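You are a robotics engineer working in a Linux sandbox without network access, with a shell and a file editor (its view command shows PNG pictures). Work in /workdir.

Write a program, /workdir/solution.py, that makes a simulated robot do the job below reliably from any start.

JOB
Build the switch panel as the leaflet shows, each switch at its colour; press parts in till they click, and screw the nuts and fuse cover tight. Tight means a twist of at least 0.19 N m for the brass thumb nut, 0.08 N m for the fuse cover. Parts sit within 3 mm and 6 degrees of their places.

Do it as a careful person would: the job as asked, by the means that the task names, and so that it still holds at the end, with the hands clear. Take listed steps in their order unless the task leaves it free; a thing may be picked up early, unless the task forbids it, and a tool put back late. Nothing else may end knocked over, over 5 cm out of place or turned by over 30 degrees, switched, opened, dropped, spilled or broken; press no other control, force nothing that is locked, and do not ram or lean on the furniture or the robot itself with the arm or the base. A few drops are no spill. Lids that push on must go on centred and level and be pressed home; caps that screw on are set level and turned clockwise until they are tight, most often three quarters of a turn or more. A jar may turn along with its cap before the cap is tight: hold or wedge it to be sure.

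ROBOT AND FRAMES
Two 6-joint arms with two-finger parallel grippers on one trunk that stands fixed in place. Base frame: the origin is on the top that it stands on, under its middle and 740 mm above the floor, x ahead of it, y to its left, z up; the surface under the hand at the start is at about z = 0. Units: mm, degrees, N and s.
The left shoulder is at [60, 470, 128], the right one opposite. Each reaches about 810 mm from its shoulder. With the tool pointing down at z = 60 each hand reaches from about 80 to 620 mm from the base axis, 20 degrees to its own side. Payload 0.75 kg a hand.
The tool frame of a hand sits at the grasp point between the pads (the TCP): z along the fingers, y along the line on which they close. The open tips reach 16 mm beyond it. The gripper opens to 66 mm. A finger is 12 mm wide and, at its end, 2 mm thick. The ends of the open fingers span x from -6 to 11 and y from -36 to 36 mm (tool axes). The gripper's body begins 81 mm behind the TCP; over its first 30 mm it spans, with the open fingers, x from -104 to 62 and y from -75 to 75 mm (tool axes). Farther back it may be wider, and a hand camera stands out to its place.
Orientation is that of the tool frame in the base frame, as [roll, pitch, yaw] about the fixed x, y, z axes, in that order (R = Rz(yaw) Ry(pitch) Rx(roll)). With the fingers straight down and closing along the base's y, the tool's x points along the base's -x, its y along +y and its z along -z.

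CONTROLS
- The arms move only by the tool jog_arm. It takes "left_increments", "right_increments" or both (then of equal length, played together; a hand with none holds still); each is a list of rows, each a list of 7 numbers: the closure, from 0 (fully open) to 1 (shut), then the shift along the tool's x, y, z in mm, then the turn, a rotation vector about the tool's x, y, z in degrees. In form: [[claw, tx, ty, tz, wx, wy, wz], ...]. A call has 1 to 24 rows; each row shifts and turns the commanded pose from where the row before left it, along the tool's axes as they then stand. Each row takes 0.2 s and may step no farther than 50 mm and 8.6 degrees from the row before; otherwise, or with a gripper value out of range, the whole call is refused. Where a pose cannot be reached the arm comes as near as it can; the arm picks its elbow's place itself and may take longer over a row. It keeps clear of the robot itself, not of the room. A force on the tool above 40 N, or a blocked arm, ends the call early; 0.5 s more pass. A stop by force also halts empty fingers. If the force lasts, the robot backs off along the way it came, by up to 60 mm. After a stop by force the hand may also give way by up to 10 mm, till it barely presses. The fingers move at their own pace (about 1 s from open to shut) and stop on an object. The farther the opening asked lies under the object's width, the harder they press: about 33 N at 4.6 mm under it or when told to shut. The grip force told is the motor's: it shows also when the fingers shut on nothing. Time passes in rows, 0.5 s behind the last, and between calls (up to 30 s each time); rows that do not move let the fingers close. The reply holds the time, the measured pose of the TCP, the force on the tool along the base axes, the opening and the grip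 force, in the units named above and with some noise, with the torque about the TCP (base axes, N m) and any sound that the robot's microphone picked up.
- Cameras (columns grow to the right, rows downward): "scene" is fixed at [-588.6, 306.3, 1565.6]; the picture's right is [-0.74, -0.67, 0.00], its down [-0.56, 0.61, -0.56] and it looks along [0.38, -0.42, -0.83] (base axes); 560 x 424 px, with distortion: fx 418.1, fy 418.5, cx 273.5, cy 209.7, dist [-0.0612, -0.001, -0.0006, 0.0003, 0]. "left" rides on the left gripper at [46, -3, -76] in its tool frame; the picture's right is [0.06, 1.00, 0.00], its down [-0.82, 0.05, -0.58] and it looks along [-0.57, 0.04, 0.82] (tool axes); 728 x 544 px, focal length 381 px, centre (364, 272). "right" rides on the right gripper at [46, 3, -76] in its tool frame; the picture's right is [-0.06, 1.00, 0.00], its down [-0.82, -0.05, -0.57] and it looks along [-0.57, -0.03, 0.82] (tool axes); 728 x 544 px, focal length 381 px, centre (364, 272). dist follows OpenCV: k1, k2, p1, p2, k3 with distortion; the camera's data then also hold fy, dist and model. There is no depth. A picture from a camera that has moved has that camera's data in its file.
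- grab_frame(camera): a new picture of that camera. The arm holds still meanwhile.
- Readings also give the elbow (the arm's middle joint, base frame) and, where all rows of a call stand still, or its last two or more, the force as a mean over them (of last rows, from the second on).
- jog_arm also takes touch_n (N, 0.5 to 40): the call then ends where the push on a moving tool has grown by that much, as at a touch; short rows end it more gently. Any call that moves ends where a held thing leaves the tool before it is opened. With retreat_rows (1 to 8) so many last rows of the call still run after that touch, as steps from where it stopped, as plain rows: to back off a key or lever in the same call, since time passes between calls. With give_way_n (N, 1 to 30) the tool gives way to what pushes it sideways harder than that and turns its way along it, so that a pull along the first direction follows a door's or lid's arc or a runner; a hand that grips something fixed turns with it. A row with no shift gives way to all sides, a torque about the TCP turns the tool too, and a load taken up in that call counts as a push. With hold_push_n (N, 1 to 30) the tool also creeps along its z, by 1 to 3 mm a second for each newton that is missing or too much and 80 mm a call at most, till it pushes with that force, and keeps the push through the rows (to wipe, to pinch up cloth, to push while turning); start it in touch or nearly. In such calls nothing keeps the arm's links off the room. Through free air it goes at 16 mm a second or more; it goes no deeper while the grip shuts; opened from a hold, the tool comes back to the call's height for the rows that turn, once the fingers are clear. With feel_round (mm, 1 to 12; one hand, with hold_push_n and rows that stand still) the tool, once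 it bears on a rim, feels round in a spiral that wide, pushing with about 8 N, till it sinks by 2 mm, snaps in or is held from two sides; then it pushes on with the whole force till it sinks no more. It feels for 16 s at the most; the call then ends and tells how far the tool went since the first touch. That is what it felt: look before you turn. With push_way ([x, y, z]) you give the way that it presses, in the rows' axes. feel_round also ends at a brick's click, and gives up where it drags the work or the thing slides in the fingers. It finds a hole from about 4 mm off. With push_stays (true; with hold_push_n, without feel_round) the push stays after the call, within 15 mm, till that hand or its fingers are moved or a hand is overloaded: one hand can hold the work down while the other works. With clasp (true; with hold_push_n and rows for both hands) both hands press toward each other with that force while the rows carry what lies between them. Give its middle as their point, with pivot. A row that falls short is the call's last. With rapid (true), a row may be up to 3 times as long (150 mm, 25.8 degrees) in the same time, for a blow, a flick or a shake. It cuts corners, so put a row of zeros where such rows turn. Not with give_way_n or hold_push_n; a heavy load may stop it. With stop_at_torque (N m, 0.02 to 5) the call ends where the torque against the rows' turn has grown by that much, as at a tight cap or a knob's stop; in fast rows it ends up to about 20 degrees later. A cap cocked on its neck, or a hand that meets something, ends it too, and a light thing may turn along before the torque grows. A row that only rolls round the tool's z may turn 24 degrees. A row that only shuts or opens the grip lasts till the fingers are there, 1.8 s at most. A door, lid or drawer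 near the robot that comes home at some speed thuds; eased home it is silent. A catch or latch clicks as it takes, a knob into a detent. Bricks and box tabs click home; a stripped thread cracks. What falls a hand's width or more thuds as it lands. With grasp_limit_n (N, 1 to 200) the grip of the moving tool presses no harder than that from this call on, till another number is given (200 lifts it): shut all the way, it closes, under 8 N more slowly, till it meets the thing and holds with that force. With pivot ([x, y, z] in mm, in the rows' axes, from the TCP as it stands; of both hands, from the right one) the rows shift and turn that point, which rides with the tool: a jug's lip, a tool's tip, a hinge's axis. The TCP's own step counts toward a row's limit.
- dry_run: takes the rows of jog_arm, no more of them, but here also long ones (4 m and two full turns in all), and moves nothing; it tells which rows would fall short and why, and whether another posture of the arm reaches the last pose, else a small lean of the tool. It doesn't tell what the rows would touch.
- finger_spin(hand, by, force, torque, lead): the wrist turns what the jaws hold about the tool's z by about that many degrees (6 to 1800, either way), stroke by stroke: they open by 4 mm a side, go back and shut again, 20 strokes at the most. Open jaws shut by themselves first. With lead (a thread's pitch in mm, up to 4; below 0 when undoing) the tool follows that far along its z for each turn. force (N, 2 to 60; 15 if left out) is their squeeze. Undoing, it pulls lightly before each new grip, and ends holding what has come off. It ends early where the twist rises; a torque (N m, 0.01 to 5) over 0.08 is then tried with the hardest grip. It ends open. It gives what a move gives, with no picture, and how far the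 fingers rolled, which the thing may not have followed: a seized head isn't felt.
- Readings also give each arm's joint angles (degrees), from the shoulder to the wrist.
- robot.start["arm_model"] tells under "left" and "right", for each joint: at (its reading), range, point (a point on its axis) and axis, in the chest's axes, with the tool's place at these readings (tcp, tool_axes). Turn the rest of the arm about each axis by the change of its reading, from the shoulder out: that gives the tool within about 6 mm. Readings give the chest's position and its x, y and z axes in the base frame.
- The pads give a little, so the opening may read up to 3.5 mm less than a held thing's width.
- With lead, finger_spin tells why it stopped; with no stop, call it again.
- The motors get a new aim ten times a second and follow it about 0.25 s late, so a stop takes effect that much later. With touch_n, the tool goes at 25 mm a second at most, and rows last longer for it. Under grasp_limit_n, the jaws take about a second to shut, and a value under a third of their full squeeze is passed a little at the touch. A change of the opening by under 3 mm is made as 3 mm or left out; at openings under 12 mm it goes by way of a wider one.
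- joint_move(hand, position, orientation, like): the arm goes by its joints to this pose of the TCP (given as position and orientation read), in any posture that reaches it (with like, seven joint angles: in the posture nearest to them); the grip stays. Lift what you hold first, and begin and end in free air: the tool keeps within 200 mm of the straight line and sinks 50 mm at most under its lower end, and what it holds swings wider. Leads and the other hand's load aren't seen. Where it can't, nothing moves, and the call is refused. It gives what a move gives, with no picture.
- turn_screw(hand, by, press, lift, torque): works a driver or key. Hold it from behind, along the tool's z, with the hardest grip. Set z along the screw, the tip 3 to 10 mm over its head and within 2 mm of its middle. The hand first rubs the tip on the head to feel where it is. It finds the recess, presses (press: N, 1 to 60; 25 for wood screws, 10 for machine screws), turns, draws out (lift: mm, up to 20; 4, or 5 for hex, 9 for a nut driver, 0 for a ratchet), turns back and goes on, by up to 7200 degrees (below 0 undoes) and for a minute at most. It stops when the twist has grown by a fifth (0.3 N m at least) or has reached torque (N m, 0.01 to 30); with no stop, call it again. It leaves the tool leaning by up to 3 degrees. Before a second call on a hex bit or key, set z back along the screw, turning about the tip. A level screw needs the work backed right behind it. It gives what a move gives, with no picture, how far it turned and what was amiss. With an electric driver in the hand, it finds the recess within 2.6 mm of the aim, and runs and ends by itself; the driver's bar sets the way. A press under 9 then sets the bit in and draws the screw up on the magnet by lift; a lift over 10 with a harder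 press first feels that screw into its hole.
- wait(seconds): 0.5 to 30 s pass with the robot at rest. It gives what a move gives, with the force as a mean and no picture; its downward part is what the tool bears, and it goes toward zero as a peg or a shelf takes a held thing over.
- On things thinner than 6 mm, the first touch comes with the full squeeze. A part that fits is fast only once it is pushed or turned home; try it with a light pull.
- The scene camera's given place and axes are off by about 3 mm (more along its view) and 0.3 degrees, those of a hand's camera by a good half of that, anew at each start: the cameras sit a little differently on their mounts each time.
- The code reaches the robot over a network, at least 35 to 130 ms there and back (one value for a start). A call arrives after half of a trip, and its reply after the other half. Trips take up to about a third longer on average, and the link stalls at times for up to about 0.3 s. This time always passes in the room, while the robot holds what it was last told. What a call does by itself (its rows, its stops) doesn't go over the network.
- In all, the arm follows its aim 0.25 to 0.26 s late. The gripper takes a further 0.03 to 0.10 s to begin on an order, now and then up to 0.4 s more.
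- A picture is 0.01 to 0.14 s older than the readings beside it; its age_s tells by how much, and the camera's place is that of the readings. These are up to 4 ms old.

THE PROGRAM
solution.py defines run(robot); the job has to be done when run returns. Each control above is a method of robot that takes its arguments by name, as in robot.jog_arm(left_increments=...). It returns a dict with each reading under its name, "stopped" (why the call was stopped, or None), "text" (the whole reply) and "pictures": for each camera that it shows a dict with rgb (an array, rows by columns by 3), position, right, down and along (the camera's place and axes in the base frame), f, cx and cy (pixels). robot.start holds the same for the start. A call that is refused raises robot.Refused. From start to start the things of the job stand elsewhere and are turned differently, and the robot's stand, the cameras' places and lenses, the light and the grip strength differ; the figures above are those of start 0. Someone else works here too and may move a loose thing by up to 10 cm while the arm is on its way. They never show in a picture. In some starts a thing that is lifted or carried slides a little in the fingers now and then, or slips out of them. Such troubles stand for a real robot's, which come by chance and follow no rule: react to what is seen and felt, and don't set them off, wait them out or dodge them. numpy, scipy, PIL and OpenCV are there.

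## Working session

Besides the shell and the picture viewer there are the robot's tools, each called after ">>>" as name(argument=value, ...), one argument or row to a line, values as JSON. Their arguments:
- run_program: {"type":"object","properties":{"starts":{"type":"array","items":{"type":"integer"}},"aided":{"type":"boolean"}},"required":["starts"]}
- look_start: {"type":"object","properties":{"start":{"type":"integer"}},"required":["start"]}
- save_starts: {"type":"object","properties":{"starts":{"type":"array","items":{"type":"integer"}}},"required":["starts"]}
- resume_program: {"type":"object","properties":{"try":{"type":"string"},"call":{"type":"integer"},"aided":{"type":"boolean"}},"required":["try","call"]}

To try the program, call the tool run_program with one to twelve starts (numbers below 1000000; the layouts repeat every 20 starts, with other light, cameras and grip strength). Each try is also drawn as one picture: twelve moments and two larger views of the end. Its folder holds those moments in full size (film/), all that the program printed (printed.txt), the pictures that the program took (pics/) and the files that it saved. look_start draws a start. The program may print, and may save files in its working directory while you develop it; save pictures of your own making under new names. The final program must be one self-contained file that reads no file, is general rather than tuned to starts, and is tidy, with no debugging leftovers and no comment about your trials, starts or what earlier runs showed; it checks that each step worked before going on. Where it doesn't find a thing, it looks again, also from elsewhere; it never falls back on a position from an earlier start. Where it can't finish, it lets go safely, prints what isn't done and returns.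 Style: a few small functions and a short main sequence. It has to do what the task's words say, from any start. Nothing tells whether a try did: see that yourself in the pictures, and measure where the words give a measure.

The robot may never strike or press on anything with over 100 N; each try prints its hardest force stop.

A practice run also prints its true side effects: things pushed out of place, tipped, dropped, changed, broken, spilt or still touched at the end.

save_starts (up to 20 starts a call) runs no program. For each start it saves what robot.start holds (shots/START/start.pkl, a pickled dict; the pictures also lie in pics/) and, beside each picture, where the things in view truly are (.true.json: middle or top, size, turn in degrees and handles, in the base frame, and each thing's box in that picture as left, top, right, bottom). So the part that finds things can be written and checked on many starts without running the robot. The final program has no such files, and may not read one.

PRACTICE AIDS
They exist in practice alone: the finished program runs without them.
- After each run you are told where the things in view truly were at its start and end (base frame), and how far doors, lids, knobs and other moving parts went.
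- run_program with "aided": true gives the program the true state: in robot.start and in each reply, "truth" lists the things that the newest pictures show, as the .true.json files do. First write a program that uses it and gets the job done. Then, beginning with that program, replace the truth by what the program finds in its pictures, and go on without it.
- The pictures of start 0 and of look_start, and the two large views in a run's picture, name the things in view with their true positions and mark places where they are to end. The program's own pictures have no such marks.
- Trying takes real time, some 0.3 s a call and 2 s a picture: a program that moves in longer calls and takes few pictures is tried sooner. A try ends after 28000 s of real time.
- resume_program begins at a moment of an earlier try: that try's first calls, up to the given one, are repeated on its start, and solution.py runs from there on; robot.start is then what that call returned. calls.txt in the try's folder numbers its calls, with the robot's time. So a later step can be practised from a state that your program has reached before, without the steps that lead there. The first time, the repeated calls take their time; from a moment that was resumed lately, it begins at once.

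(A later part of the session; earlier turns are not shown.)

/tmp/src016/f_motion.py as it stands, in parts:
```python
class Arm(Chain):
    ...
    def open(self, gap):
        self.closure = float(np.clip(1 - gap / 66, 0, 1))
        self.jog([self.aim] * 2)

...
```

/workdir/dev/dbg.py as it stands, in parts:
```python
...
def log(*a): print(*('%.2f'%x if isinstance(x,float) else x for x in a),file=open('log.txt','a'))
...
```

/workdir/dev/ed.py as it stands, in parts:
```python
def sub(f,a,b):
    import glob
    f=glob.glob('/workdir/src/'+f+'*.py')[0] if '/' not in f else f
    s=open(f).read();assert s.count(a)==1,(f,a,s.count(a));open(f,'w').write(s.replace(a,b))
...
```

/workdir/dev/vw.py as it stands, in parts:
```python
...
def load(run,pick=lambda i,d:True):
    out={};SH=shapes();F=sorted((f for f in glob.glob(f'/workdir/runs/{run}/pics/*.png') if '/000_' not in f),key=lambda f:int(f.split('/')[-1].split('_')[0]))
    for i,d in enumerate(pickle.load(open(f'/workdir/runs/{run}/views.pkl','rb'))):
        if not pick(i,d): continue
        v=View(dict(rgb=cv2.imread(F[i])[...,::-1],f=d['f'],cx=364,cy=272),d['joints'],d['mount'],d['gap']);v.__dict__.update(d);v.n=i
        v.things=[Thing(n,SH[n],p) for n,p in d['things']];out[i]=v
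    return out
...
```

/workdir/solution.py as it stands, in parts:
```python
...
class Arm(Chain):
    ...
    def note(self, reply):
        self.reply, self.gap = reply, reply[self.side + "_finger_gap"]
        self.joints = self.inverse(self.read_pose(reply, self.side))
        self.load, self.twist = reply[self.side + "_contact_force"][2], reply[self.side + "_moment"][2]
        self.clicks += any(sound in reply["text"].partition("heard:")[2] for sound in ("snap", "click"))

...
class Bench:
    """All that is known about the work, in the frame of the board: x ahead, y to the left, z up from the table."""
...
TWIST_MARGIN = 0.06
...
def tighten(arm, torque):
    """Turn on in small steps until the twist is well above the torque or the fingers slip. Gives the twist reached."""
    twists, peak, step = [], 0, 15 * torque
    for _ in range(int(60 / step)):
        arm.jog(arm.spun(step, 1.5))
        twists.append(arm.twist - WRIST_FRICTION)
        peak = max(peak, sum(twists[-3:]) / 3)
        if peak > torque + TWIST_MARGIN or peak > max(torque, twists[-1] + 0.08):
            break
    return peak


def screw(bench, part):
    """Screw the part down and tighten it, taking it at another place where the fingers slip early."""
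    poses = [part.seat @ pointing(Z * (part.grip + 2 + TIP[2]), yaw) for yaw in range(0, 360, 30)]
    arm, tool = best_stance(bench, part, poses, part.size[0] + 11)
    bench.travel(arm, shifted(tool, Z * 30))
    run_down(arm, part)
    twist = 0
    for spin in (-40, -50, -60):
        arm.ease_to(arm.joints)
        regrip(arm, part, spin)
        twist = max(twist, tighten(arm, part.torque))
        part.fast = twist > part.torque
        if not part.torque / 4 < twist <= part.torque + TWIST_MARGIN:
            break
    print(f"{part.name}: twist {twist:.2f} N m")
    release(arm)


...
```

```bash
cd /workdir && cat src/h_find.py src/i_handling.py
```

```text
# ---------------------------------------------------------------- finding parts

SURE = 12
LEDGE = BOARD_TOP + 12


def known_pixels(bench, view, margin, extra=()):
    """The pixels that show a known thing, other than the bare board."""
    return view.cover([hull for thing in bench.things() for hull in thing.hulls()][1:] + list(extra), margin)


def clutter(bench, views):
    """The places on the board and the table where the views show something unknown, the clearest first."""
    xs, ys = np.arange(-290, 240, 2), np.arange(-480, 481, 2)
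    cells = grid(xs, ys, (10,)).reshape(len(xs), len(ys), 3)
    cells[..., 2] += BOARD_TOP * (abs(cells[..., :2]) < BOARD_HALF).all(-1)
    rim = Shape().rect(0, 0, *2 * BOARD_HALF, 0).edges[::10, :3]
    fixtures = [np.array([a, b, a + Z * BOARD_TOP, b + Z * BOARD_TOP]) for a, b in zip(rim, np.roll(rim, 1, 0))]
    fixtures += [hull.clip(None, (1e3, 1e3, 130)) for hull in bench.stands().hulls()]
    total, weight = 0, 0.3
    for view in views:
        free, pixels = view.free & ~known_pixels(bench, view, 5, fixtures), view.pixel(view.project(cells))
        tensor = view.gradients()
        xx, yy, xy = (cv2.GaussianBlur(layer[pixels], (0, 0), 5) for layer in tensor * (tensor[0] + tensor[1]) * free)
        seen = cv2.GaussianBlur(np.float32(free[pixels]), (0, 0), 5) + 1e-3
        cornered = np.sqrt(np.maximum(xx + yy - np.hypot(xx - yy, 2 * xy), 0) / seen)
        share = seen * unit(view.camera[:3, 3] - cells)[..., 2] ** 4
        total, weight = total + share * cornered, weight + share
    heat, places = total / weight * ((cells[..., 0] < 165) | (abs(cells[..., 1]) > 300)), []
    while heat.max() > 0.2 and len(places) < 16:
        places.append(cells.reshape(-1, 3)[heat.argmax()])
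        heat[norm(cells - places[-1]) < 32] = 0
    return places


def ledges(bench, point, steps):
    """Places so many mm around a point where a part could lie on top of other things."""
    places = []
    for x, y in point[:2] + grid(steps, steps):
        boxes = [hull for thing in bench.things() for hull in thing.hulls() if len(hull) == 8][1:]
        tops = {round(box[:, 2].max()) for box in boxes
                if (box.min(0)[:2] - 12 < (x, y)).all() and (box.max(0)[:2] + 12 > (x, y)).all()}
        places += [np.array([x, y, top + 10]) for top in sorted(tops)[-3:]]
    return places


def resting_axes(part, place):
    """The ways a part may rest there, in groups: upright, on its head, on its side, askew in a hole or on an edge."""
    def spun(axes, span):
        return [rot(Z * yaw) @ axes for yaw in range(0, span, 15)]

    upright = spun(np.eye(3), 1 if part.round else 180)
    groups = [upright, [rot(X * 180) @ axes for axes in upright], spun(rot(X * 90), 360)]
    if not part.round:
        groups.append(spun(rot(Y * 90), 360))
    elif place[2] > LEDGE:
        groups += [spun(rot(X * tilt), 360) for tilt in (25, 55, 115, 140)]
    tilts = [tilt for tilt in range(20, 341, 10) if abs(tilt - 180) > 15] if part.round else (15, 29, 43)
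    for outward in (X, -X, Y, -Y):
        if abs(place @ outward - abs(outward[:2]) @ BOARD_HALF - 10) < 35:
            groups.append([rot(np.cross(Z, outward) * tilt) @ axes for tilt in tilts for axes in upright])
    return groups


def tone_of(thing, views):
    _, green, blue = np.vstack([view.image[view.cover(thing.hulls()) & view.free] for view in views]).T + 10
    return "warm" if np.percentile(green / blue, 75) > 1.45 else "light" if np.percentile(green, 75) > 135 else "dark"


def fit_part(bench, part, views, pose, level, bar=0.35):
    """The part fitted to the views from this pose on, kept level or not: (how sure that is, pose)."""
    freedom = spread((3, 3, 1), (0.1, 0.1, 8)) if level else spread((3, 3, 2), 6)
    fit = Fit(views, [part.at(pose)], apply(pose, part.middle), freedom, bench.things(part), (3, 2, 1.2, 1))
    pose = fit.motion @ pose
    worth = (fit.quality - bar) * fit.count * (fit.quality > bar + 0.08) * (1.15 if level else 1)
    if worth > 0 and part.tone and tone_of(part.at(pose), views) != part.tone:
        worth *= 0.5
    unlikely = not level and pose[2, 2] > 0.99 if part.round else pose[2, 2] < 0.5
    return worth * (0.7 if unlikely else 1), pose


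class Spot:
    """A place where something may lie, in the views that show it best."""

    def __init__(self, bench, views, place):
        self.bench, self.place, self.zooms = bench, place, []
        around, on_ledge = place + grid((-15, 0, 15), (-15, 0, 15), (4,)), place[2] > LEDGE
        steps = np.arange(-24, 25, 1.5)
        self.shifts = grid(steps, steps, (place[2] - 10, place[2] - 15) if on_ledge else (0, BOARD_TOP))
        worth = [view.shows(around, bench.things()).mean() ** 2 / norm(view.camera[:3, 3] - place) for view in views]
        self.views = [views[i] for i in np.argsort(worth)[::-1][:4] if worth[i] > 0.3 * max(worth)]
        for view in self.views:
            zoom = view.zoomed(place)
            zoom.free &= on_ledge | ~known_pixels(bench, zoom, 2)
            windows = np.lib.stride_tricks.sliding_window_view(zoom.edge_map(2), (81, 81), (1, 2))
            zoom.free[:] = True
            self.zooms.append((zoom, windows[..., ::2, ::2]))

    def slide(self, part, axes):
        """Where the part, turned like this, best matches the edges of the views: (score, pose)."""
        pose = frame(self.place - axes @ part.middle, axes)
        shifts = self.shifts - Z * apply(pose, part.corners)[:, 2].min()
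        score = np.zeros(len(shifts))
        for zoom, windows in self.zooms:
            _, uv, normals = zoom.edges(part.shape, pose, spacing=4)
            column, row = (uv - 39.5).astype(int).clip(0, windows.shape[1] - 1).T
            moves = (zoom.project(self.place + shifts) - zoom.project(self.place)) / 2 + 20
            sums = windows[direction_index(normals), row, column].sum(0)
            score += cv2.remap(sums, np.float32(moves[None]), None, cv2.INTER_LINEAR)[0]
        return score.max(), shifted(pose, shifts[score.argmax()])

    def match(self, part):
        """The pose in which the part best explains what is seen here: (how sure that is, pose)."""
        guesses = [pose for group in resting_axes(part, self.place)
                   for _, pose in sorted((self.slide(part, axes) for axes in group), key=first)[-3:]]
        fits = [fit_part(self.bench, part, self.views, pose, abs(pose[2, 2]) > 0.999) for pose in guesses]
        return max(fits, key=first)


def is_gone(bench, part, views):
    """Whether the views show the part's place, and the part is not there."""
    fit = Fit(views, [part], part.centre, spread(1.5, 2), bench.things(), (2, 1.2))
    return fit.count > 50 and fit.quality < 0.3


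def find_parts(bench, views, places=()):
    """Forget the loose parts that are not where they were, then find the missing ones that the views show."""
    for part in bench.parts:
        if part.pose is not None and not part.fitted and part is not bench.fascia and is_gone(bench, part, views):
            part.pose = None
    missing, matches = [part for part in bench.parts if part.pose is None], []
    for place in [*clutter(bench, views), *places]:
        spot = Spot(bench, views, place)
        matches += [(*spot.match(kind), shape) for shape, kind in {part.shape: part for part in missing}.items()]
    for worth, pose, shape in sorted(matches, key=first, reverse=True):
        takers = [part for part in missing if part.shape is shape and part.pose is None]
        if takers and worth > SURE and bench.vacant(takers[0], pose):
            takers[0].pose = pose


def second_guess(bench, part, views, expected):
    """For a part that does not show well where it is expected: it has clearly tumbled, or else is just faint."""
    places = ledges(bench, apply(expected, part.middle), (0,)) if part.round else ()
    tumbled = [Spot(bench, views, place).match(part) for place in places]
    faint = fit_part(bench, part, views, expected, expected[2, 2] > 0.99, bar=0.26)
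    return max([faint, *(match for match in tumbled if match[0] > 3 * SURE)], key=first)


def look_around(bench, part, more=0):
    """Look at a part closely from several sides; where it is gone, seek it in these views."""
    centre, expected = part.centre, part.pose
    views = bench.close_views(part, more + (2 if expected[2, 2] > 0.99 else 3))
    level = nudged(expected, np.r_[0, 0, 0, rotvec(swing(expected[:3, 2], Z * np.sign(expected[2, 2])))])
    guesses = [shifted(level, -Z * drop) for drop in (0, 2, 4)]
    if norm(expected[:3, 3] - part.seat[:3, 3]) < 20:
        guesses += [frame(part.seat[:3, 3] + Z * height, level[:3, :3]) for height in (0, 3)]
    matches = [fit_part(bench, part, views, guess, True) for guess in guesses]
    matches.append(fit_part(bench, part, views, expected, False))
    if part is bench.fascia:
        fits = [wide_fit(view, [part], centre, spread((35, 25, 12), (12, 20, 15)), bench.things()) for view in views]
        matches += [fit_part(bench, part, views, fit.motion @ expected, False) for fit in fits]
    else:
        part.pose = None
        if centre[2] < BOARD_TOP + 20 and bench.vacant(part, expected):
            matches.append(Spot(bench, views, np.r_[centre[:2], BOARD_TOP + 3]).match(part))
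    worth, pose = max(matches, key=first)
    if worth < SURE:
        worth, pose = second_guess(bench, part, views, expected)
    part.pose = pose
    if worth > SURE and not is_gone(bench, part, views[-1:]):
        return True
    if part is not bench.fascia:
        part.pose = None
        find_parts(bench, views, ledges(bench, centre, (-36, 0, 36)))
    return False


def locate(bench, part):
    """Make sure of the part's pose, surveying the whole table again if need be."""
    last_seen, surveys = part.pose, bench.surveys
    for attempt in range(5):
        if part.pose is None and bench.surveys < surveys + 3:
            find_parts(bench, bench.survey())
            part.pose = last_seen if part.pose is None else part.pose
        if part.pose is not None and look_around(bench, part, min(attempt, 2)):
            return
    raise Stuck(f"the {part.name} is not to be seen")


def colour_order(bench, views, points):
    """Which of three points is the red, the green and the blue one."""
    colours = [np.log(10 + np.median([view.image[view.pixel(view.project(point))] for view in views
                                      if view.shows(point[None] + Z, bench.things())[0]], 0)) for point in points]
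    return max(itertools.permutations(range(3)), key=lambda order: np.trace(np.take(colours, order, 0)))


def take_stock(bench):
    """Find all parts, pair each switch with the hole of its colour and each nut with the nearer stud."""
    views = []
    while bench.surveys < 3 and any(part.pose is None for part in bench.parts):
        views += bench.survey()
        find_parts(bench, views)
    switches, nuts = ([part for part in bench.parts if kind in part.name] for kind in ("switch", "nut"))
    if any(switch.pose is None for switch in switches):
        raise Stuck("a switch is not to be seen")
    poses = [switch.pose for switch in switches]
    caps = colour_order(bench, views, [apply(pose, Z * 25) for pose in poses])
    labels = colour_order(bench, views, apply(bench.fascia.pose, grid((20,), SWITCH_HOLES, (6,))))
    for switch, cap, label in zip(switches, caps, labels):
        switch.pose, switch.offset[1, 3] = poses[cap], SWITCH_HOLES[label]
    if all(nut.pose is not None for nut in nuts) and nuts[0].centre[1] < nuts[1].centre[1]:
        nuts[0].pose, nuts[1].pose = nuts[1].pose, nuts[0].pose


# ---------------------------------------------------------------- choosing a grip

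PAD = np.array([3.0, 0, 11])
TIP = np.array([3.0, 0, 16])
DETOUR = 15


class Grip:
    """One way for an arm to hold a part: the tool at this yaw and pitch in the part's frame.

    A cramped grip opens less and reaches less far over the part.
    """

    def __init__(self, arm, part, yaw, pitch, cramped=False):
        self.arm, self.part, self.pitch, self.width = arm, part, pitch, part.size[0 if yaw % 180 else 1]
        corner = 5 * (abs(np.cos(np.radians(pitch))) + abs(np.sin(np.radians(pitch))))
        height = part.grip + corner if abs(pitch) < 105 else part.corners[:, 2].max() - 2 - corner
        aside = np.sign(pitch) * max(corner + 1 - self.width / 2, 0) * (abs(pitch) > 25)
        self.pose = pointing(rot(Z * yaw) @ (aside, 0, height), yaw, pitch) @ frame(-PAD - 2.5 * cramped * Z)
        self.room = 7 if cramped else 12
        self.uppermost = frame(axes=rot(Z * (180 * (pitch > 0) - yaw)))

    def opening(self, room):
        return min(self.width + room, 66)

    def strain(self, bench, pose, room):
        return bench.strain(self.arm, pose @ self.pose, self.opening(room), self.part)

    def tries(self):
        """How often a grip like this one has been tried where the part still lies."""
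        tool = self.part.pose @ self.pose
        return sum(norm(twist_between(tool, tried)) < 18 for tried in self.part.tried_grips)


def possible_grips(bench, part, cramped):
    """The best ways to take the part where it lies, for each arm and pitch, with their strain."""
    found = []
    for arm, pitch in itertools.product(bench.arms, range(-170, 181, 10)):
        grips = [Grip(arm, part, yaw, pitch, cramped) for yaw in range(0, 360, 15 if part.round else 90)]
        strains = [grip.strain(bench, part.pose, grip.room) + 4 * grip.tries() for grip in grips]
        found += sorted(zip(strains, grips), key=first)[:1 if part.round else 4]
    return sorted((pair for pair in found if pair[0] < np.inf), key=first)


def turned(pose, turns):
    return [nudged(pose, np.r_[0, 0, 0, 0, 0, turn]) for turn in turns]


def best_move(bench, grips, goals_for, lift=0):
    """The grip and the goal that strain least together: (strain, grip, goal)."""
    best = np.inf, None, None
    for taking, grip in grips:
        for goal in goals_for(grip) if taking < best[0] else ():
            best = min(best, (taking + grip.strain(bench, shifted(goal, Z * lift), 7), grip, goal), key=first)
    return best


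def seating_move(bench, part, grips):
    across = X if part is bench.fascia else Y
    grips = [(strain + (grip.pitch / 15) ** 2, grip) for strain, grip in grips
             if (part.round or abs(grip.pose[:3, 1] @ across) > 0.9) and abs(grip.pitch) <= part.lean]
    turns = range(0, 360, 15) if part.round else (0,) if part is bench.fascia else (0, 180)
    return best_move(bench, sorted(grips, key=first), lambda grip: turned(part.seat, turns), 6)


def free_spots(bench, part, teams):
    """Places on the board that an arm of each team reaches, the roomiest first."""
    around = np.array([rot(Z * turn) @ (radius, 0, z) for turn in range(0, 360, 30)
                       for radius, z in ((12, 19), (30, 19), (45, 30), (65, 48), (90, 65))])
    spots = [spot for spot in grid(range(-130, 125, 15), range(-300, 301, 20), (0,))
             if all(any(arm.reaches(spot) for arm in team) for team in teams)
             and bench.vacant(part, frame(spot + Z * BOARD_TOP))]
    spots.sort(key=lambda spot: np.exp(-np.delete(bench.gaps(around + spot, part), 0).clip(-4) / 6).sum()
               + (norm(spot - part.seat[:3, 3]) + norm(spot - part.centre) + abs(spot[0])) / 3000)
    apart = []
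    for spot in spots:
        if all(norm(spot - other) > 35 for other in apart):
            apart.append(spot)
    return apart[:10]


def on_board(part, pose):
    return shifted(pose, Z * (BOARD_TOP - apply(pose, part.corners)[:, 2].min()))


def staging_move(bench, part, grips, tilt):
    """A move that leaves the part on a free place of the board, at this tilt and fit for the next move."""
    arms, moves = {grip.arm for _, grip in grips}, []
    next_arms = arms if tilt else [arm for arm in bench.arms if arm.reaches(part.seat[:3, 3])] or bench.arms
    next_grips = [Grip(arm, part, yaw, sign * max(tilt - 50, 0))
                  for arm in next_arms for yaw, sign in ((0, -1), (180, 1))]
    for spot in free_spots(bench, part, (arms, next_arms)):
        goals = [goal for goal in turned(frame(spot, rot(Y * tilt)), range(0, 360, 15))
                 if any(grip.strain(bench, on_board(part, goal), 16) < np.inf for grip in next_grips)]
        moves.append(best_move(bench, grips, lambda grip: [
            on_board(part, goal @ grip.uppermost if tilt else goal) for goal in goals]))
        if sum(move[0] < np.inf for move in moves) == 3:
            break
    return min(moves, key=first, default=(np.inf, None, None))


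def easiest_goal(bench, arm, poses):
    """The round part that the arm holds at one of these poses, spun so as to strain least: (strain, pose)."""
    goals = [pose @ frame(axes=rot(Z * turn)) for pose in poses for turn in range(0, 360, 15)]
    strains = [bench.strain(arm, shifted(goal, Z * 10) @ inv(arm.hold), arm.width + 7) for goal in goals]
    return min(zip(strains, goals), key=first)


def choose_move(bench, part):
    """How to take the part, and where to: its seat if that can well be done, else a place on the way."""
    for cramped in (False, True):
        grips = possible_grips(bench, part, cramped)
        direct, grip, goal = seating_move(bench, part, grips)
        for tilt in (0, 90, 180) if direct == np.inf else (0,) if direct > DETOUR else ():
            strain, *move = staging_move(bench, part, grips, tilt)
            if strain + DETOUR < direct:
                return *move, False
        if grip:
            return grip, goal, True
    raise Trouble("there is no way to take it")
```

```bash
cd /workdir && cat dev/tw2.py; cat dev/ed.py; cat dev/dbg.py | head -80; ls runs | tail -30; ls runs/021_start114 runs/023_start80
```

```text
import sys,glob,numpy as np
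for r in sorted(sum((glob.glob('/workdir/runs/'+a+'*') for a in sys.argv[1:]),[])):
    out={};cur=None
    for l in open(r+'/log.txt'):
        if l.startswith('=='): cur=l[3:].split(' call')[0]
        if l.startswith('    tw'): w=l.split();out.setdefault(cur,[]).append((int(w[1]),float(w[2])))
    s=''
    for k,v in out.items():
        i=next((i for i,(a,t) in enumerate(v) if -45<a<-30 and i+1<len(v) and 0<=v[i+1][0]-a<6),len(v))
        free=[t for a,t in v[:i-1]];T=np.array([t for a,t in v[i:]]);pk=np.convolve(T,np.ones(3)/3,'valid').max()
        s+=' | %s free %.3f(%d) peak %.2f net %.2f'%(k[:6],np.mean(free),len(free),pk,pk-np.mean(free))
    print(r[-3:],s)
def sub(f,a,b):
    import glob
    f=glob.glob('/workdir/src/'+f+'*.py')[0] if '/' not in f else f
    s=open(f).read();assert s.count(a)==1,(f,a,s.count(a));open(f,'w').write(s.replace(a,b))
def between(f,a,b,new):
    import glob
    f=glob.glob('/workdir/src/'+f+'*.py')[0] if '/' not in f else f
    s=open(f).read();i=s.index(a);j=s.index(b,i+1) if b else len(s);open(f,'w').write(s[:i]+new+s[j:])

import pickle,time,os,traceback
np.set_printoptions(suppress=True,linewidth=200,precision=1);cv2.setNumThreads(1)
def log(*a): print(*('%.2f'%x if isinstance(x,float) else x for x in a),file=open('log.txt','a'))
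VIEWS=[];TAG=[''];CALLS=[0]
_note=Arm.note
def note(s,r):
    _note(s,r)
    x=[l[:110] for l in r['text'].split('\n') if not l.startswith(('left','right','chest','t:','stops so')) and 'joints allow' not in l]
    if x: log('   TEXT',r['t'],x)
Arm.note=note
class Rob:
    def __init__(s,r): s.r=r;s.truth=r.start.get('truth');s.board=None;s.see(r.start)
    def __getattr__(s,k): return getattr(s.r,k)
    def see(s,r):
        s.truth=r.get('truth')
        for t in s.truth or []:
            if t['name']=='switch panel board': s.board=np.array(t['centre'])*(1,1,0)
    def grab_frame(s,**k): CALLS[0]+=1;r=s.r.grab_frame(**k);s.see(r);s.last=r;return r
    def jog_arm(s,**k): CALLS[0]+=1;return s.r.jog_arm(**k)
_look=Bench.look
def look(B,arm):
    q=arm.joints;v=_look(B,arm);v.n=len(VIEWS)
    VIEWS.append(dict(tag=TAG[-1],side=arm.side,camera=v.camera,mount=arm.mount,gap=arm.gap,joints=v.joints,read=q,f=v.focal,tool=arm.pose,truth=arm.robot.truth,errors=[a.errors for a in B.arms],things=[(t.name,t.pose) for t in B.things()]+([(arm.held.name,arm.pose@arm.hold)] if arm.held else []),fitted=[p.name for p in B.parts if p.fitted],current=B.current and B.current.name))
    if not v.n: log(list(arm.robot.last))
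    log('    look',v.n,arm.side[0],'q %.2f n %d'%(v.fit.quality,v.fit.count),norm(v.fit.twist[:3]));return v
Bench.look=look
_cal=Chain.calibrate
def cal(s,v,*a,**k):
    f=_cal(s,v,*a,**k);v.fit=f
    if hasattr(v,'n'): VIEWS[v.n]['camera']=v.camera
    return f
Chain.calibrate=cal
def ps(P): return 'None' if P is None else '%s tilt %.0f yaw %.0f'%(P[:3,3],angle(P[:3,2],Z),np.degrees(np.arctan2(P[1,0],P[0,0])))
TN={'dimmer':'dimmer unit','LED driver':'led driver','fascia':'plywood fascia','left nut':'brass thumb nut','right nut':'brass thumb nut','knob':'dimmer knob','outlet':'round outlet',**{c+' switch':c+' snap-in switch' for c in('red','green','blue')}}
def tru(B,p):
    R=B.arms[0].robot
    return ' '.join('TRUE %s z%s t%d'%((t['centre']-R.board)[:2],t['foot_top_z'][0],t['tilt']) for t in R.truth or [] if t['name']==TN.get(p.name,p.name) and R.board is not None)
def hook(name,after,before=None):
    f=globals()[name]
    def g(*a,**k):
        if before: before(*a)
        TAG.append(name)
        try: r=f(*a,**k)
        finally: TAG.pop()
        if after: after(r,*a)
        return r
    globals()[name]=g
def frc(a): return np.array(a.reply[a.side+'_contact_force'])
hook('advance',None,lambda B,p:log('==',p.name,'call',CALLS[0],'cpu %.0f'%time.process_time()))
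hook("look_around",lambda r,B,p,*a:log('  seen',r,ps(p.pose),'proud',p.proud if p.pose is not None else 0,tru(B,p)))
hook('find_parts',lambda r,B,*a:log('  found',' | '.join(p.name+' '+ps(p.pose) for p in B.parts if not p.fitted)))
hook('choose_move',lambda r,B,p:log('  move',r[0].arm.side,'pitch',r[0].pitch,'final' if r[2] else 'STAGE',ps(r[1])))
hook('pick',lambda r,B,g:log('  picked gap',g.arm.gap,'hold',twist_between(inv(g.pose),g.arm.hold)))
H=[0]
hook('sight_load',lambda r,a,v:log('  load',r,twist_between(H[0],a.hold),'gap',a.gap),lambda a,v:H.__setitem__(0,a.hold))
hook('line_up',lambda r,B,a,*x:log('  lined',-twist_between(a.pose,r),'host',a.held.host.pose[:3,3]))
hook('lower',lambda r,a,t:log('  lowered',-twist_between(a.pose,t),frc(a)))
hook('feel',lambda r,a,t,*x:log('  FEEL',r,-twist_between(a.pose,t),frc(a)))
hook('recover',None,lambda B:log('  RECOVER call',CALLS[0],B.busy and (B.busy.pose[:3,3],B.busy.gap,B.busy.load),traceback.format_exc().strip().split('\n')[-1],[l.split(' in ')[-1] for l in traceback.format_exc().split('\n') if 'File' in l and not l.endswith(' g')]))
for n in('press','screw','tighten','regrip','release','insert','set_down','take_stock'): hook(n,None)
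_jog=Arm.jog
def jog(s,aims,**k):
    r=_jog(s,aims,**k)
    if TAG[-1]=='tighten' or k: log('    tw %.0f'%(s.joints[5]*s.sign),s.twist,s.gap,frc(s))
    elif TAG[-1]=='press' and s.load>6: log('    press',s.pose[:3,3],frc(s))
    elif norm(frc(s))>14: log('    FORCE',TAG[-2:],'call',CALLS[0],s.pose[:3,3],frc(s))
    return r
Arm.jog=jog
_run=run
def run(robot):
    try: _run(Rob(robot))
    finally: pickle.dump(VIEWS,open('views.pkl','wb'));log('END calls',CALLS[0],'cpu %.0f'%time.process_time())
020_start106
020_start107
020_start108
020_start109
020_start110
020_start111
021_start112
021_start113
021_start114
021_start115
021_start116
021_start117
021_start118
021_start119
021_start120
021_start121
021_start122
021_start123
023_start123
023_start80
023_start81
023_start82
023_start84
023_start85
023_start86
023_start87
023_start89
023_start94
023_start97
023_start99
runs/021_start114:
calls.txt
film
film.png
pics
printed.txt
solution.py

runs/023_start80:
calls.txt
film
film.png
log.txt
pics
printed.txt
solution.py
views.pkl
```

```bash
cd /workdir && cat > dev/tw3.py <<'E'
import sys,glob,re,numpy as np
for r in sorted(sum((glob.glob('/workdir/runs/'+a+'*') for a in sys.argv[1:]),[])):
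    segs=[];cur=None;last=None
    for l in open(r+'/log.txt'):
        if l.startswith('=='): cur=l[3:].split(' call')[0]
        if l.startswith('    tw'):
            w=[float(x) for x in re.findall(r'-?\d+\.?\d*',l)]
            if last is None or not 0<=w[0]-last<6 or segs[-1][0]!=cur: segs.append((cur,[]))
            segs[-1][1].append(w);last=w[0]
    s=''
    for k,v in segs:
        v=np.array(v)
        if len(v)>2 and v[0,0]<0: s+=' | %s n%d tw %.2f side %.1f'%(k[:6],len(v),v[:,1].max(),np.hypot(v[:,3],v[:,4]).max())
    print(r[-12:],s)
E
python dev/tw3.py 019 020 023
```

```text
/019_start52  | left n n10 tw 0.35 side 1.9 | right  n13 tw 0.38 side 3.1 | fuse c n10 tw 0.28 side 2.5
/019_start61  | left n n8 tw 0.38 side 1.6 | right  n12 tw 0.29 side 2.1 | fuse c n8 tw 0.32 side 2.7
/019_start64  | left n n16 tw 0.30 side 3.5 | right  n9 tw 0.35 side 2.9 | fuse c n4 tw 0.29 side 1.4
/019_start65  | left n n10 tw 0.34 side 2.6 | right  n12 tw 0.38 side 1.5 | fuse c n11 tw 0.29 side 2.2
/019_start66  | left n n12 tw 0.38 side 3.0 | right  n11 tw 0.39 side 2.9 | fuse c n9 tw 0.27 side 1.5
/019_start67  | left n n6 tw 0.36 side 2.1 | right  n15 tw 0.38 side 2.6 | fuse c n9 tw 0.23 side 1.3
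/019_start68 
/019_start70  | left n n15 tw 0.33 side 4.0 | right  n8 tw 0.34 side 3.8 | fuse c n10 tw 0.26 side 1.9
/019_start73  | left n n10 tw 0.35 side 3.5 | right  n19 tw 0.33 side 5.1 | fuse c n13 tw 0.27 side 3.9
/019_start75  | left n n8 tw 0.36 side 2.3 | right  n3 tw 0.38 side 1.7 | fuse c n8 tw 0.22 side 2.3
/019_start76  | left n n9 tw 0.36 side 1.5 | right  n16 tw 0.35 side 1.5 | fuse c n10 tw 0.30 side 1.3
/019_start79  | left n n9 tw 0.30 side 2.2 | right  n13 tw 0.34 side 3.9 | fuse c n13 tw 0.28 side 2.9
020_start100  | left n n8 tw 0.28 side 1.8 | right  n11 tw 0.36 side 1.9 | fuse c n12 tw 0.32 side 2.3
020_start101  | left n n10 tw 0.36 side 3.7 | right  n14 tw 0.36 side 2.3 | fuse c n10 tw 0.34 side 1.5
020_start102  | left n n8 tw 0.33 side 4.7 | right  n6 tw 0.34 side 1.3 | fuse c n8 tw 0.32 side 3.0
020_start103  | left n n17 tw 0.34 side 4.1 | right  n12 tw 0.33 side 4.5 | fuse c n18 tw 0.25 side 2.3
020_start104  | left n n15 tw 0.41 side 4.0 | right  n11 tw 0.31 side 4.2 | fuse c n12 tw 0.26 side 1.6
020_start105  | left n n17 tw 0.32 side 2.5 | right  n14 tw 0.32 side 3.6 | fuse c n10 tw 0.30 side 3.3
020_start106  | left n n12 tw 0.37 side 2.1 | right  n12 tw 0.36 side 2.0 | fuse c n8 tw 0.29 side 2.2
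020_start107  | left n n6 tw 0.39 side 2.5 | right  n8 tw 0.34 side 1.5 | fuse c n12 tw 0.25 side 1.8
020_start108  | left n n10 tw 0.34 side 1.9 | right  n11 tw 0.35 side 3.9 | fuse c n4 tw 0.24 side 1.6
020_start109  | left n n11 tw 0.34 side 1.7 | right  n3 tw 0.35 side 1.0 | fuse c n9 tw 0.27 side 1.6
020_start110  | left n n11 tw 0.32 side 4.5 | right  n5 tw 0.39 side 1.9 | fuse c n7 tw 0.27 side 1.9
020_start111  | left n n11 tw 0.32 side 3.7 | right  n16 tw 0.34 side 4.9 | fuse c n14 tw 0.29 side 1.2
023_start123  | left n n4 tw 0.39 side 1.3 | right  n15 tw 0.33 side 2.6 | right  n21 tw 0.38 side 18.9 | fuse c n17 tw 0.24 side 2.8
/023_start80  | left n n8 tw 0.36 side 1.7 | right  n12 tw 0.39 side 1.9
/023_start81  | left n n9 tw 0.31 side 2.8 | left n n8 tw 0.42 side 2.3 | right  n10 tw 0.38 side 1.9 | fuse c n9 tw 0.25 side 2.8
/023_start82  | left n n9 tw 0.30 side 4.1 | left n n10 tw 0.30 side 9.3 | left n n8 tw 0.32 side 4.4 | right  n5 tw 0.36 side 1.2 | fuse c n8 tw 0.29 side 1.9
/023_start84  | left n n12 tw 0.34 side 1.9 | right  n4 tw 0.34 side 1.6 | fuse c n15 tw 0.25 side 1.6
/023_start85  | left n n7 tw 0.28 side 2.1 | left n n8 tw 0.39 side 7.5 | right  n9 tw 0.38 side 1.9 | fuse c n11 tw 0.32 side 1.7
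/023_start86  | left n n8 tw 0.35 side 2.1 | right  n10 tw 0.37 side 1.4 | fuse c n11 tw 0.41 side 3.8
/023_start87  | left n n18 tw 0.35 side 1.8 | right  n7 tw 0.32 side 2.5 | right  n9 tw 0.36 side 5.0 | fuse c n10 tw 0.30 side 2.1
/023_start89  | left n n13 tw 0.31 side 2.3 | left n n7 tw 0.34 side 2.6 | right  n6 tw 0.34 side 3.1 | fuse c n9 tw 0.26 side 1.6
/023_start94  | left n n15 tw 0.31 side 2.9 | left n n8 tw 0.31 side 4.7 | left n n13 tw 0.28 side 2.5 | right  n14 tw 0.33 side 3.7 | right  n5 tw 0.36 side 2.8 | fuse c n9 tw 0.27 side 1.5
/023_start97  | left n n12 tw 0.37 side 1.6 | right  n10 tw 0.34 side 3.0 | fuse c n7 tw 0.24 side 1.5
/023_start99  | left n n12 tw 0.32 side 3.8 | left n n5 tw 0.29 side 4.1 | left n n8 tw 0.35 side 5.1 | right  n8 tw 0.35 side 2.5 | fuse c n12 tw 0.24 side 2.3
```

```bash
cd /workdir && python - <<'E'
exec(open('dev/ed.py').read())
sub('f_','''        self.load, self.twist = reply[self.side + "_contact_force"][2], reply[self.side + "_moment"][2]
''','''        force, self.twist = reply[self.side + "_contact_force"], reply[self.side + "_moment"][2]
        self.load, self.side_push = force[2], np.hypot(*force[:2])
''')
sub('j_','if peak > torque + TWIST_MARGIN or peak > max(torque, twists[-1] + 0.08):','if peak > torque + TWIST_MARGIN or peak > max(torque, twists[-1] + 0.08) or arm.side_push > 7:')
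sub('j_','for spin in (-40, -50, -60):','for spin in (-40, -50, -60, -70):')
E
./mk final; awk 'length>120' solution.py | wc -l; python -m pyflakes solution.py; cat dev/t_empty.py; grep -n "open(\|pickle\|truth\|log(" solution.py; head -30 solution.py; cp solution.py bak/sol024_final.py
```

```text
0
# would an empty seat pass for a seated part?  uses the last close views of the part before
exec(open('/workdir/dev/tr.py').read())
for r in sorted(glob.glob('/workdir/runs/023*')):
    run=r.split('/')[-1];D=pickle.load(open(r+'/views.pkl','rb'));out=[]
    for before,name in(('outlet','fuse'),('terminal block','dimmer'),('dimmer','LED driver'),('fuse','fuse')):
        g=[g for g in groups(run) if D[g[0]]['current']==before][-1];V=list(load(run,lambda i,d:i in g).values());B=bench_at(run,V[0]);p=next(p for p in B.parts if p.name==name)
        out.append('%s %.0f'%(name,max(fit_part(B,p,V,shifted(p.seat,Z*h),True)[0] for h in(0,3))))
    print(run[-3:],out)
388:        level = np.log(cv2.GaussianBlur(self.image, (0, 0), 1) + 25)
725:    def open(self, gap):
1076:    colours = [np.log(10 + np.median([view.image[view.pixel(view.project(point))] for view in views
1240:    arm.open(grip.opening(grip.room))
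1252:    arm.open(0)
1333:    arm.open(arm.gap + 8)
1335:    arm.open(66)
1435:    arm.open(gap)
1449:    arm.open(part.size[0] + 11)
1454:    arm.open(0)
"""Builds the switch panel in the leaflet's order.

The hand cameras match edge models of the board and of the parts. That finds the parts and calibrates the arms. Each
part is then picked, lined up over its seat, let in, pressed or screwed home, and looked at again before the next.
Lengths are in mm, angles in degrees, forces in N and torques in N m; poses are 4 x 4 matrices.
"""
import contextlib
import copy
import itertools

import cv2
import numpy as np
from scipy.spatial.transform import Rotation

X, Y, Z = np.eye(3)
DOWN = np.diag([-1.0, 1.0, -1.0])


# ---------------------------------------------------------------- poses

def rot(vector):
    """Rotation matrix of a rotation vector in degrees."""
    return cv2.Rodrigues(np.radians(np.asarray(vector, float)))[0]


def rotvec(matrix):
    return Rotation.from_matrix(matrix[:3, :3]).as_rotvec(degrees=True)
def frame(position=(0, 0, 0), axes=np.eye(3)):
python3.13: No module named pyflakes
```

```bash
cd /workdir && python - <<'E'
import pickle,glob,types
exec(open('solution.py').read())
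st=pickle.load(open(sorted(glob.glob('shots/*/start.pkl'))[0],'rb'))
class R:
    start=st
    class Refused(Exception):pass
    def jog_arm(s,**k): return dict(st,stopped=None)
b=Bench(R());a=b.arms[0];print(a.load,a.side_push,a.twist);print(tighten(a,0.19))
E
```

```text
0.8 0.6082762530298219 -0.01
0
```

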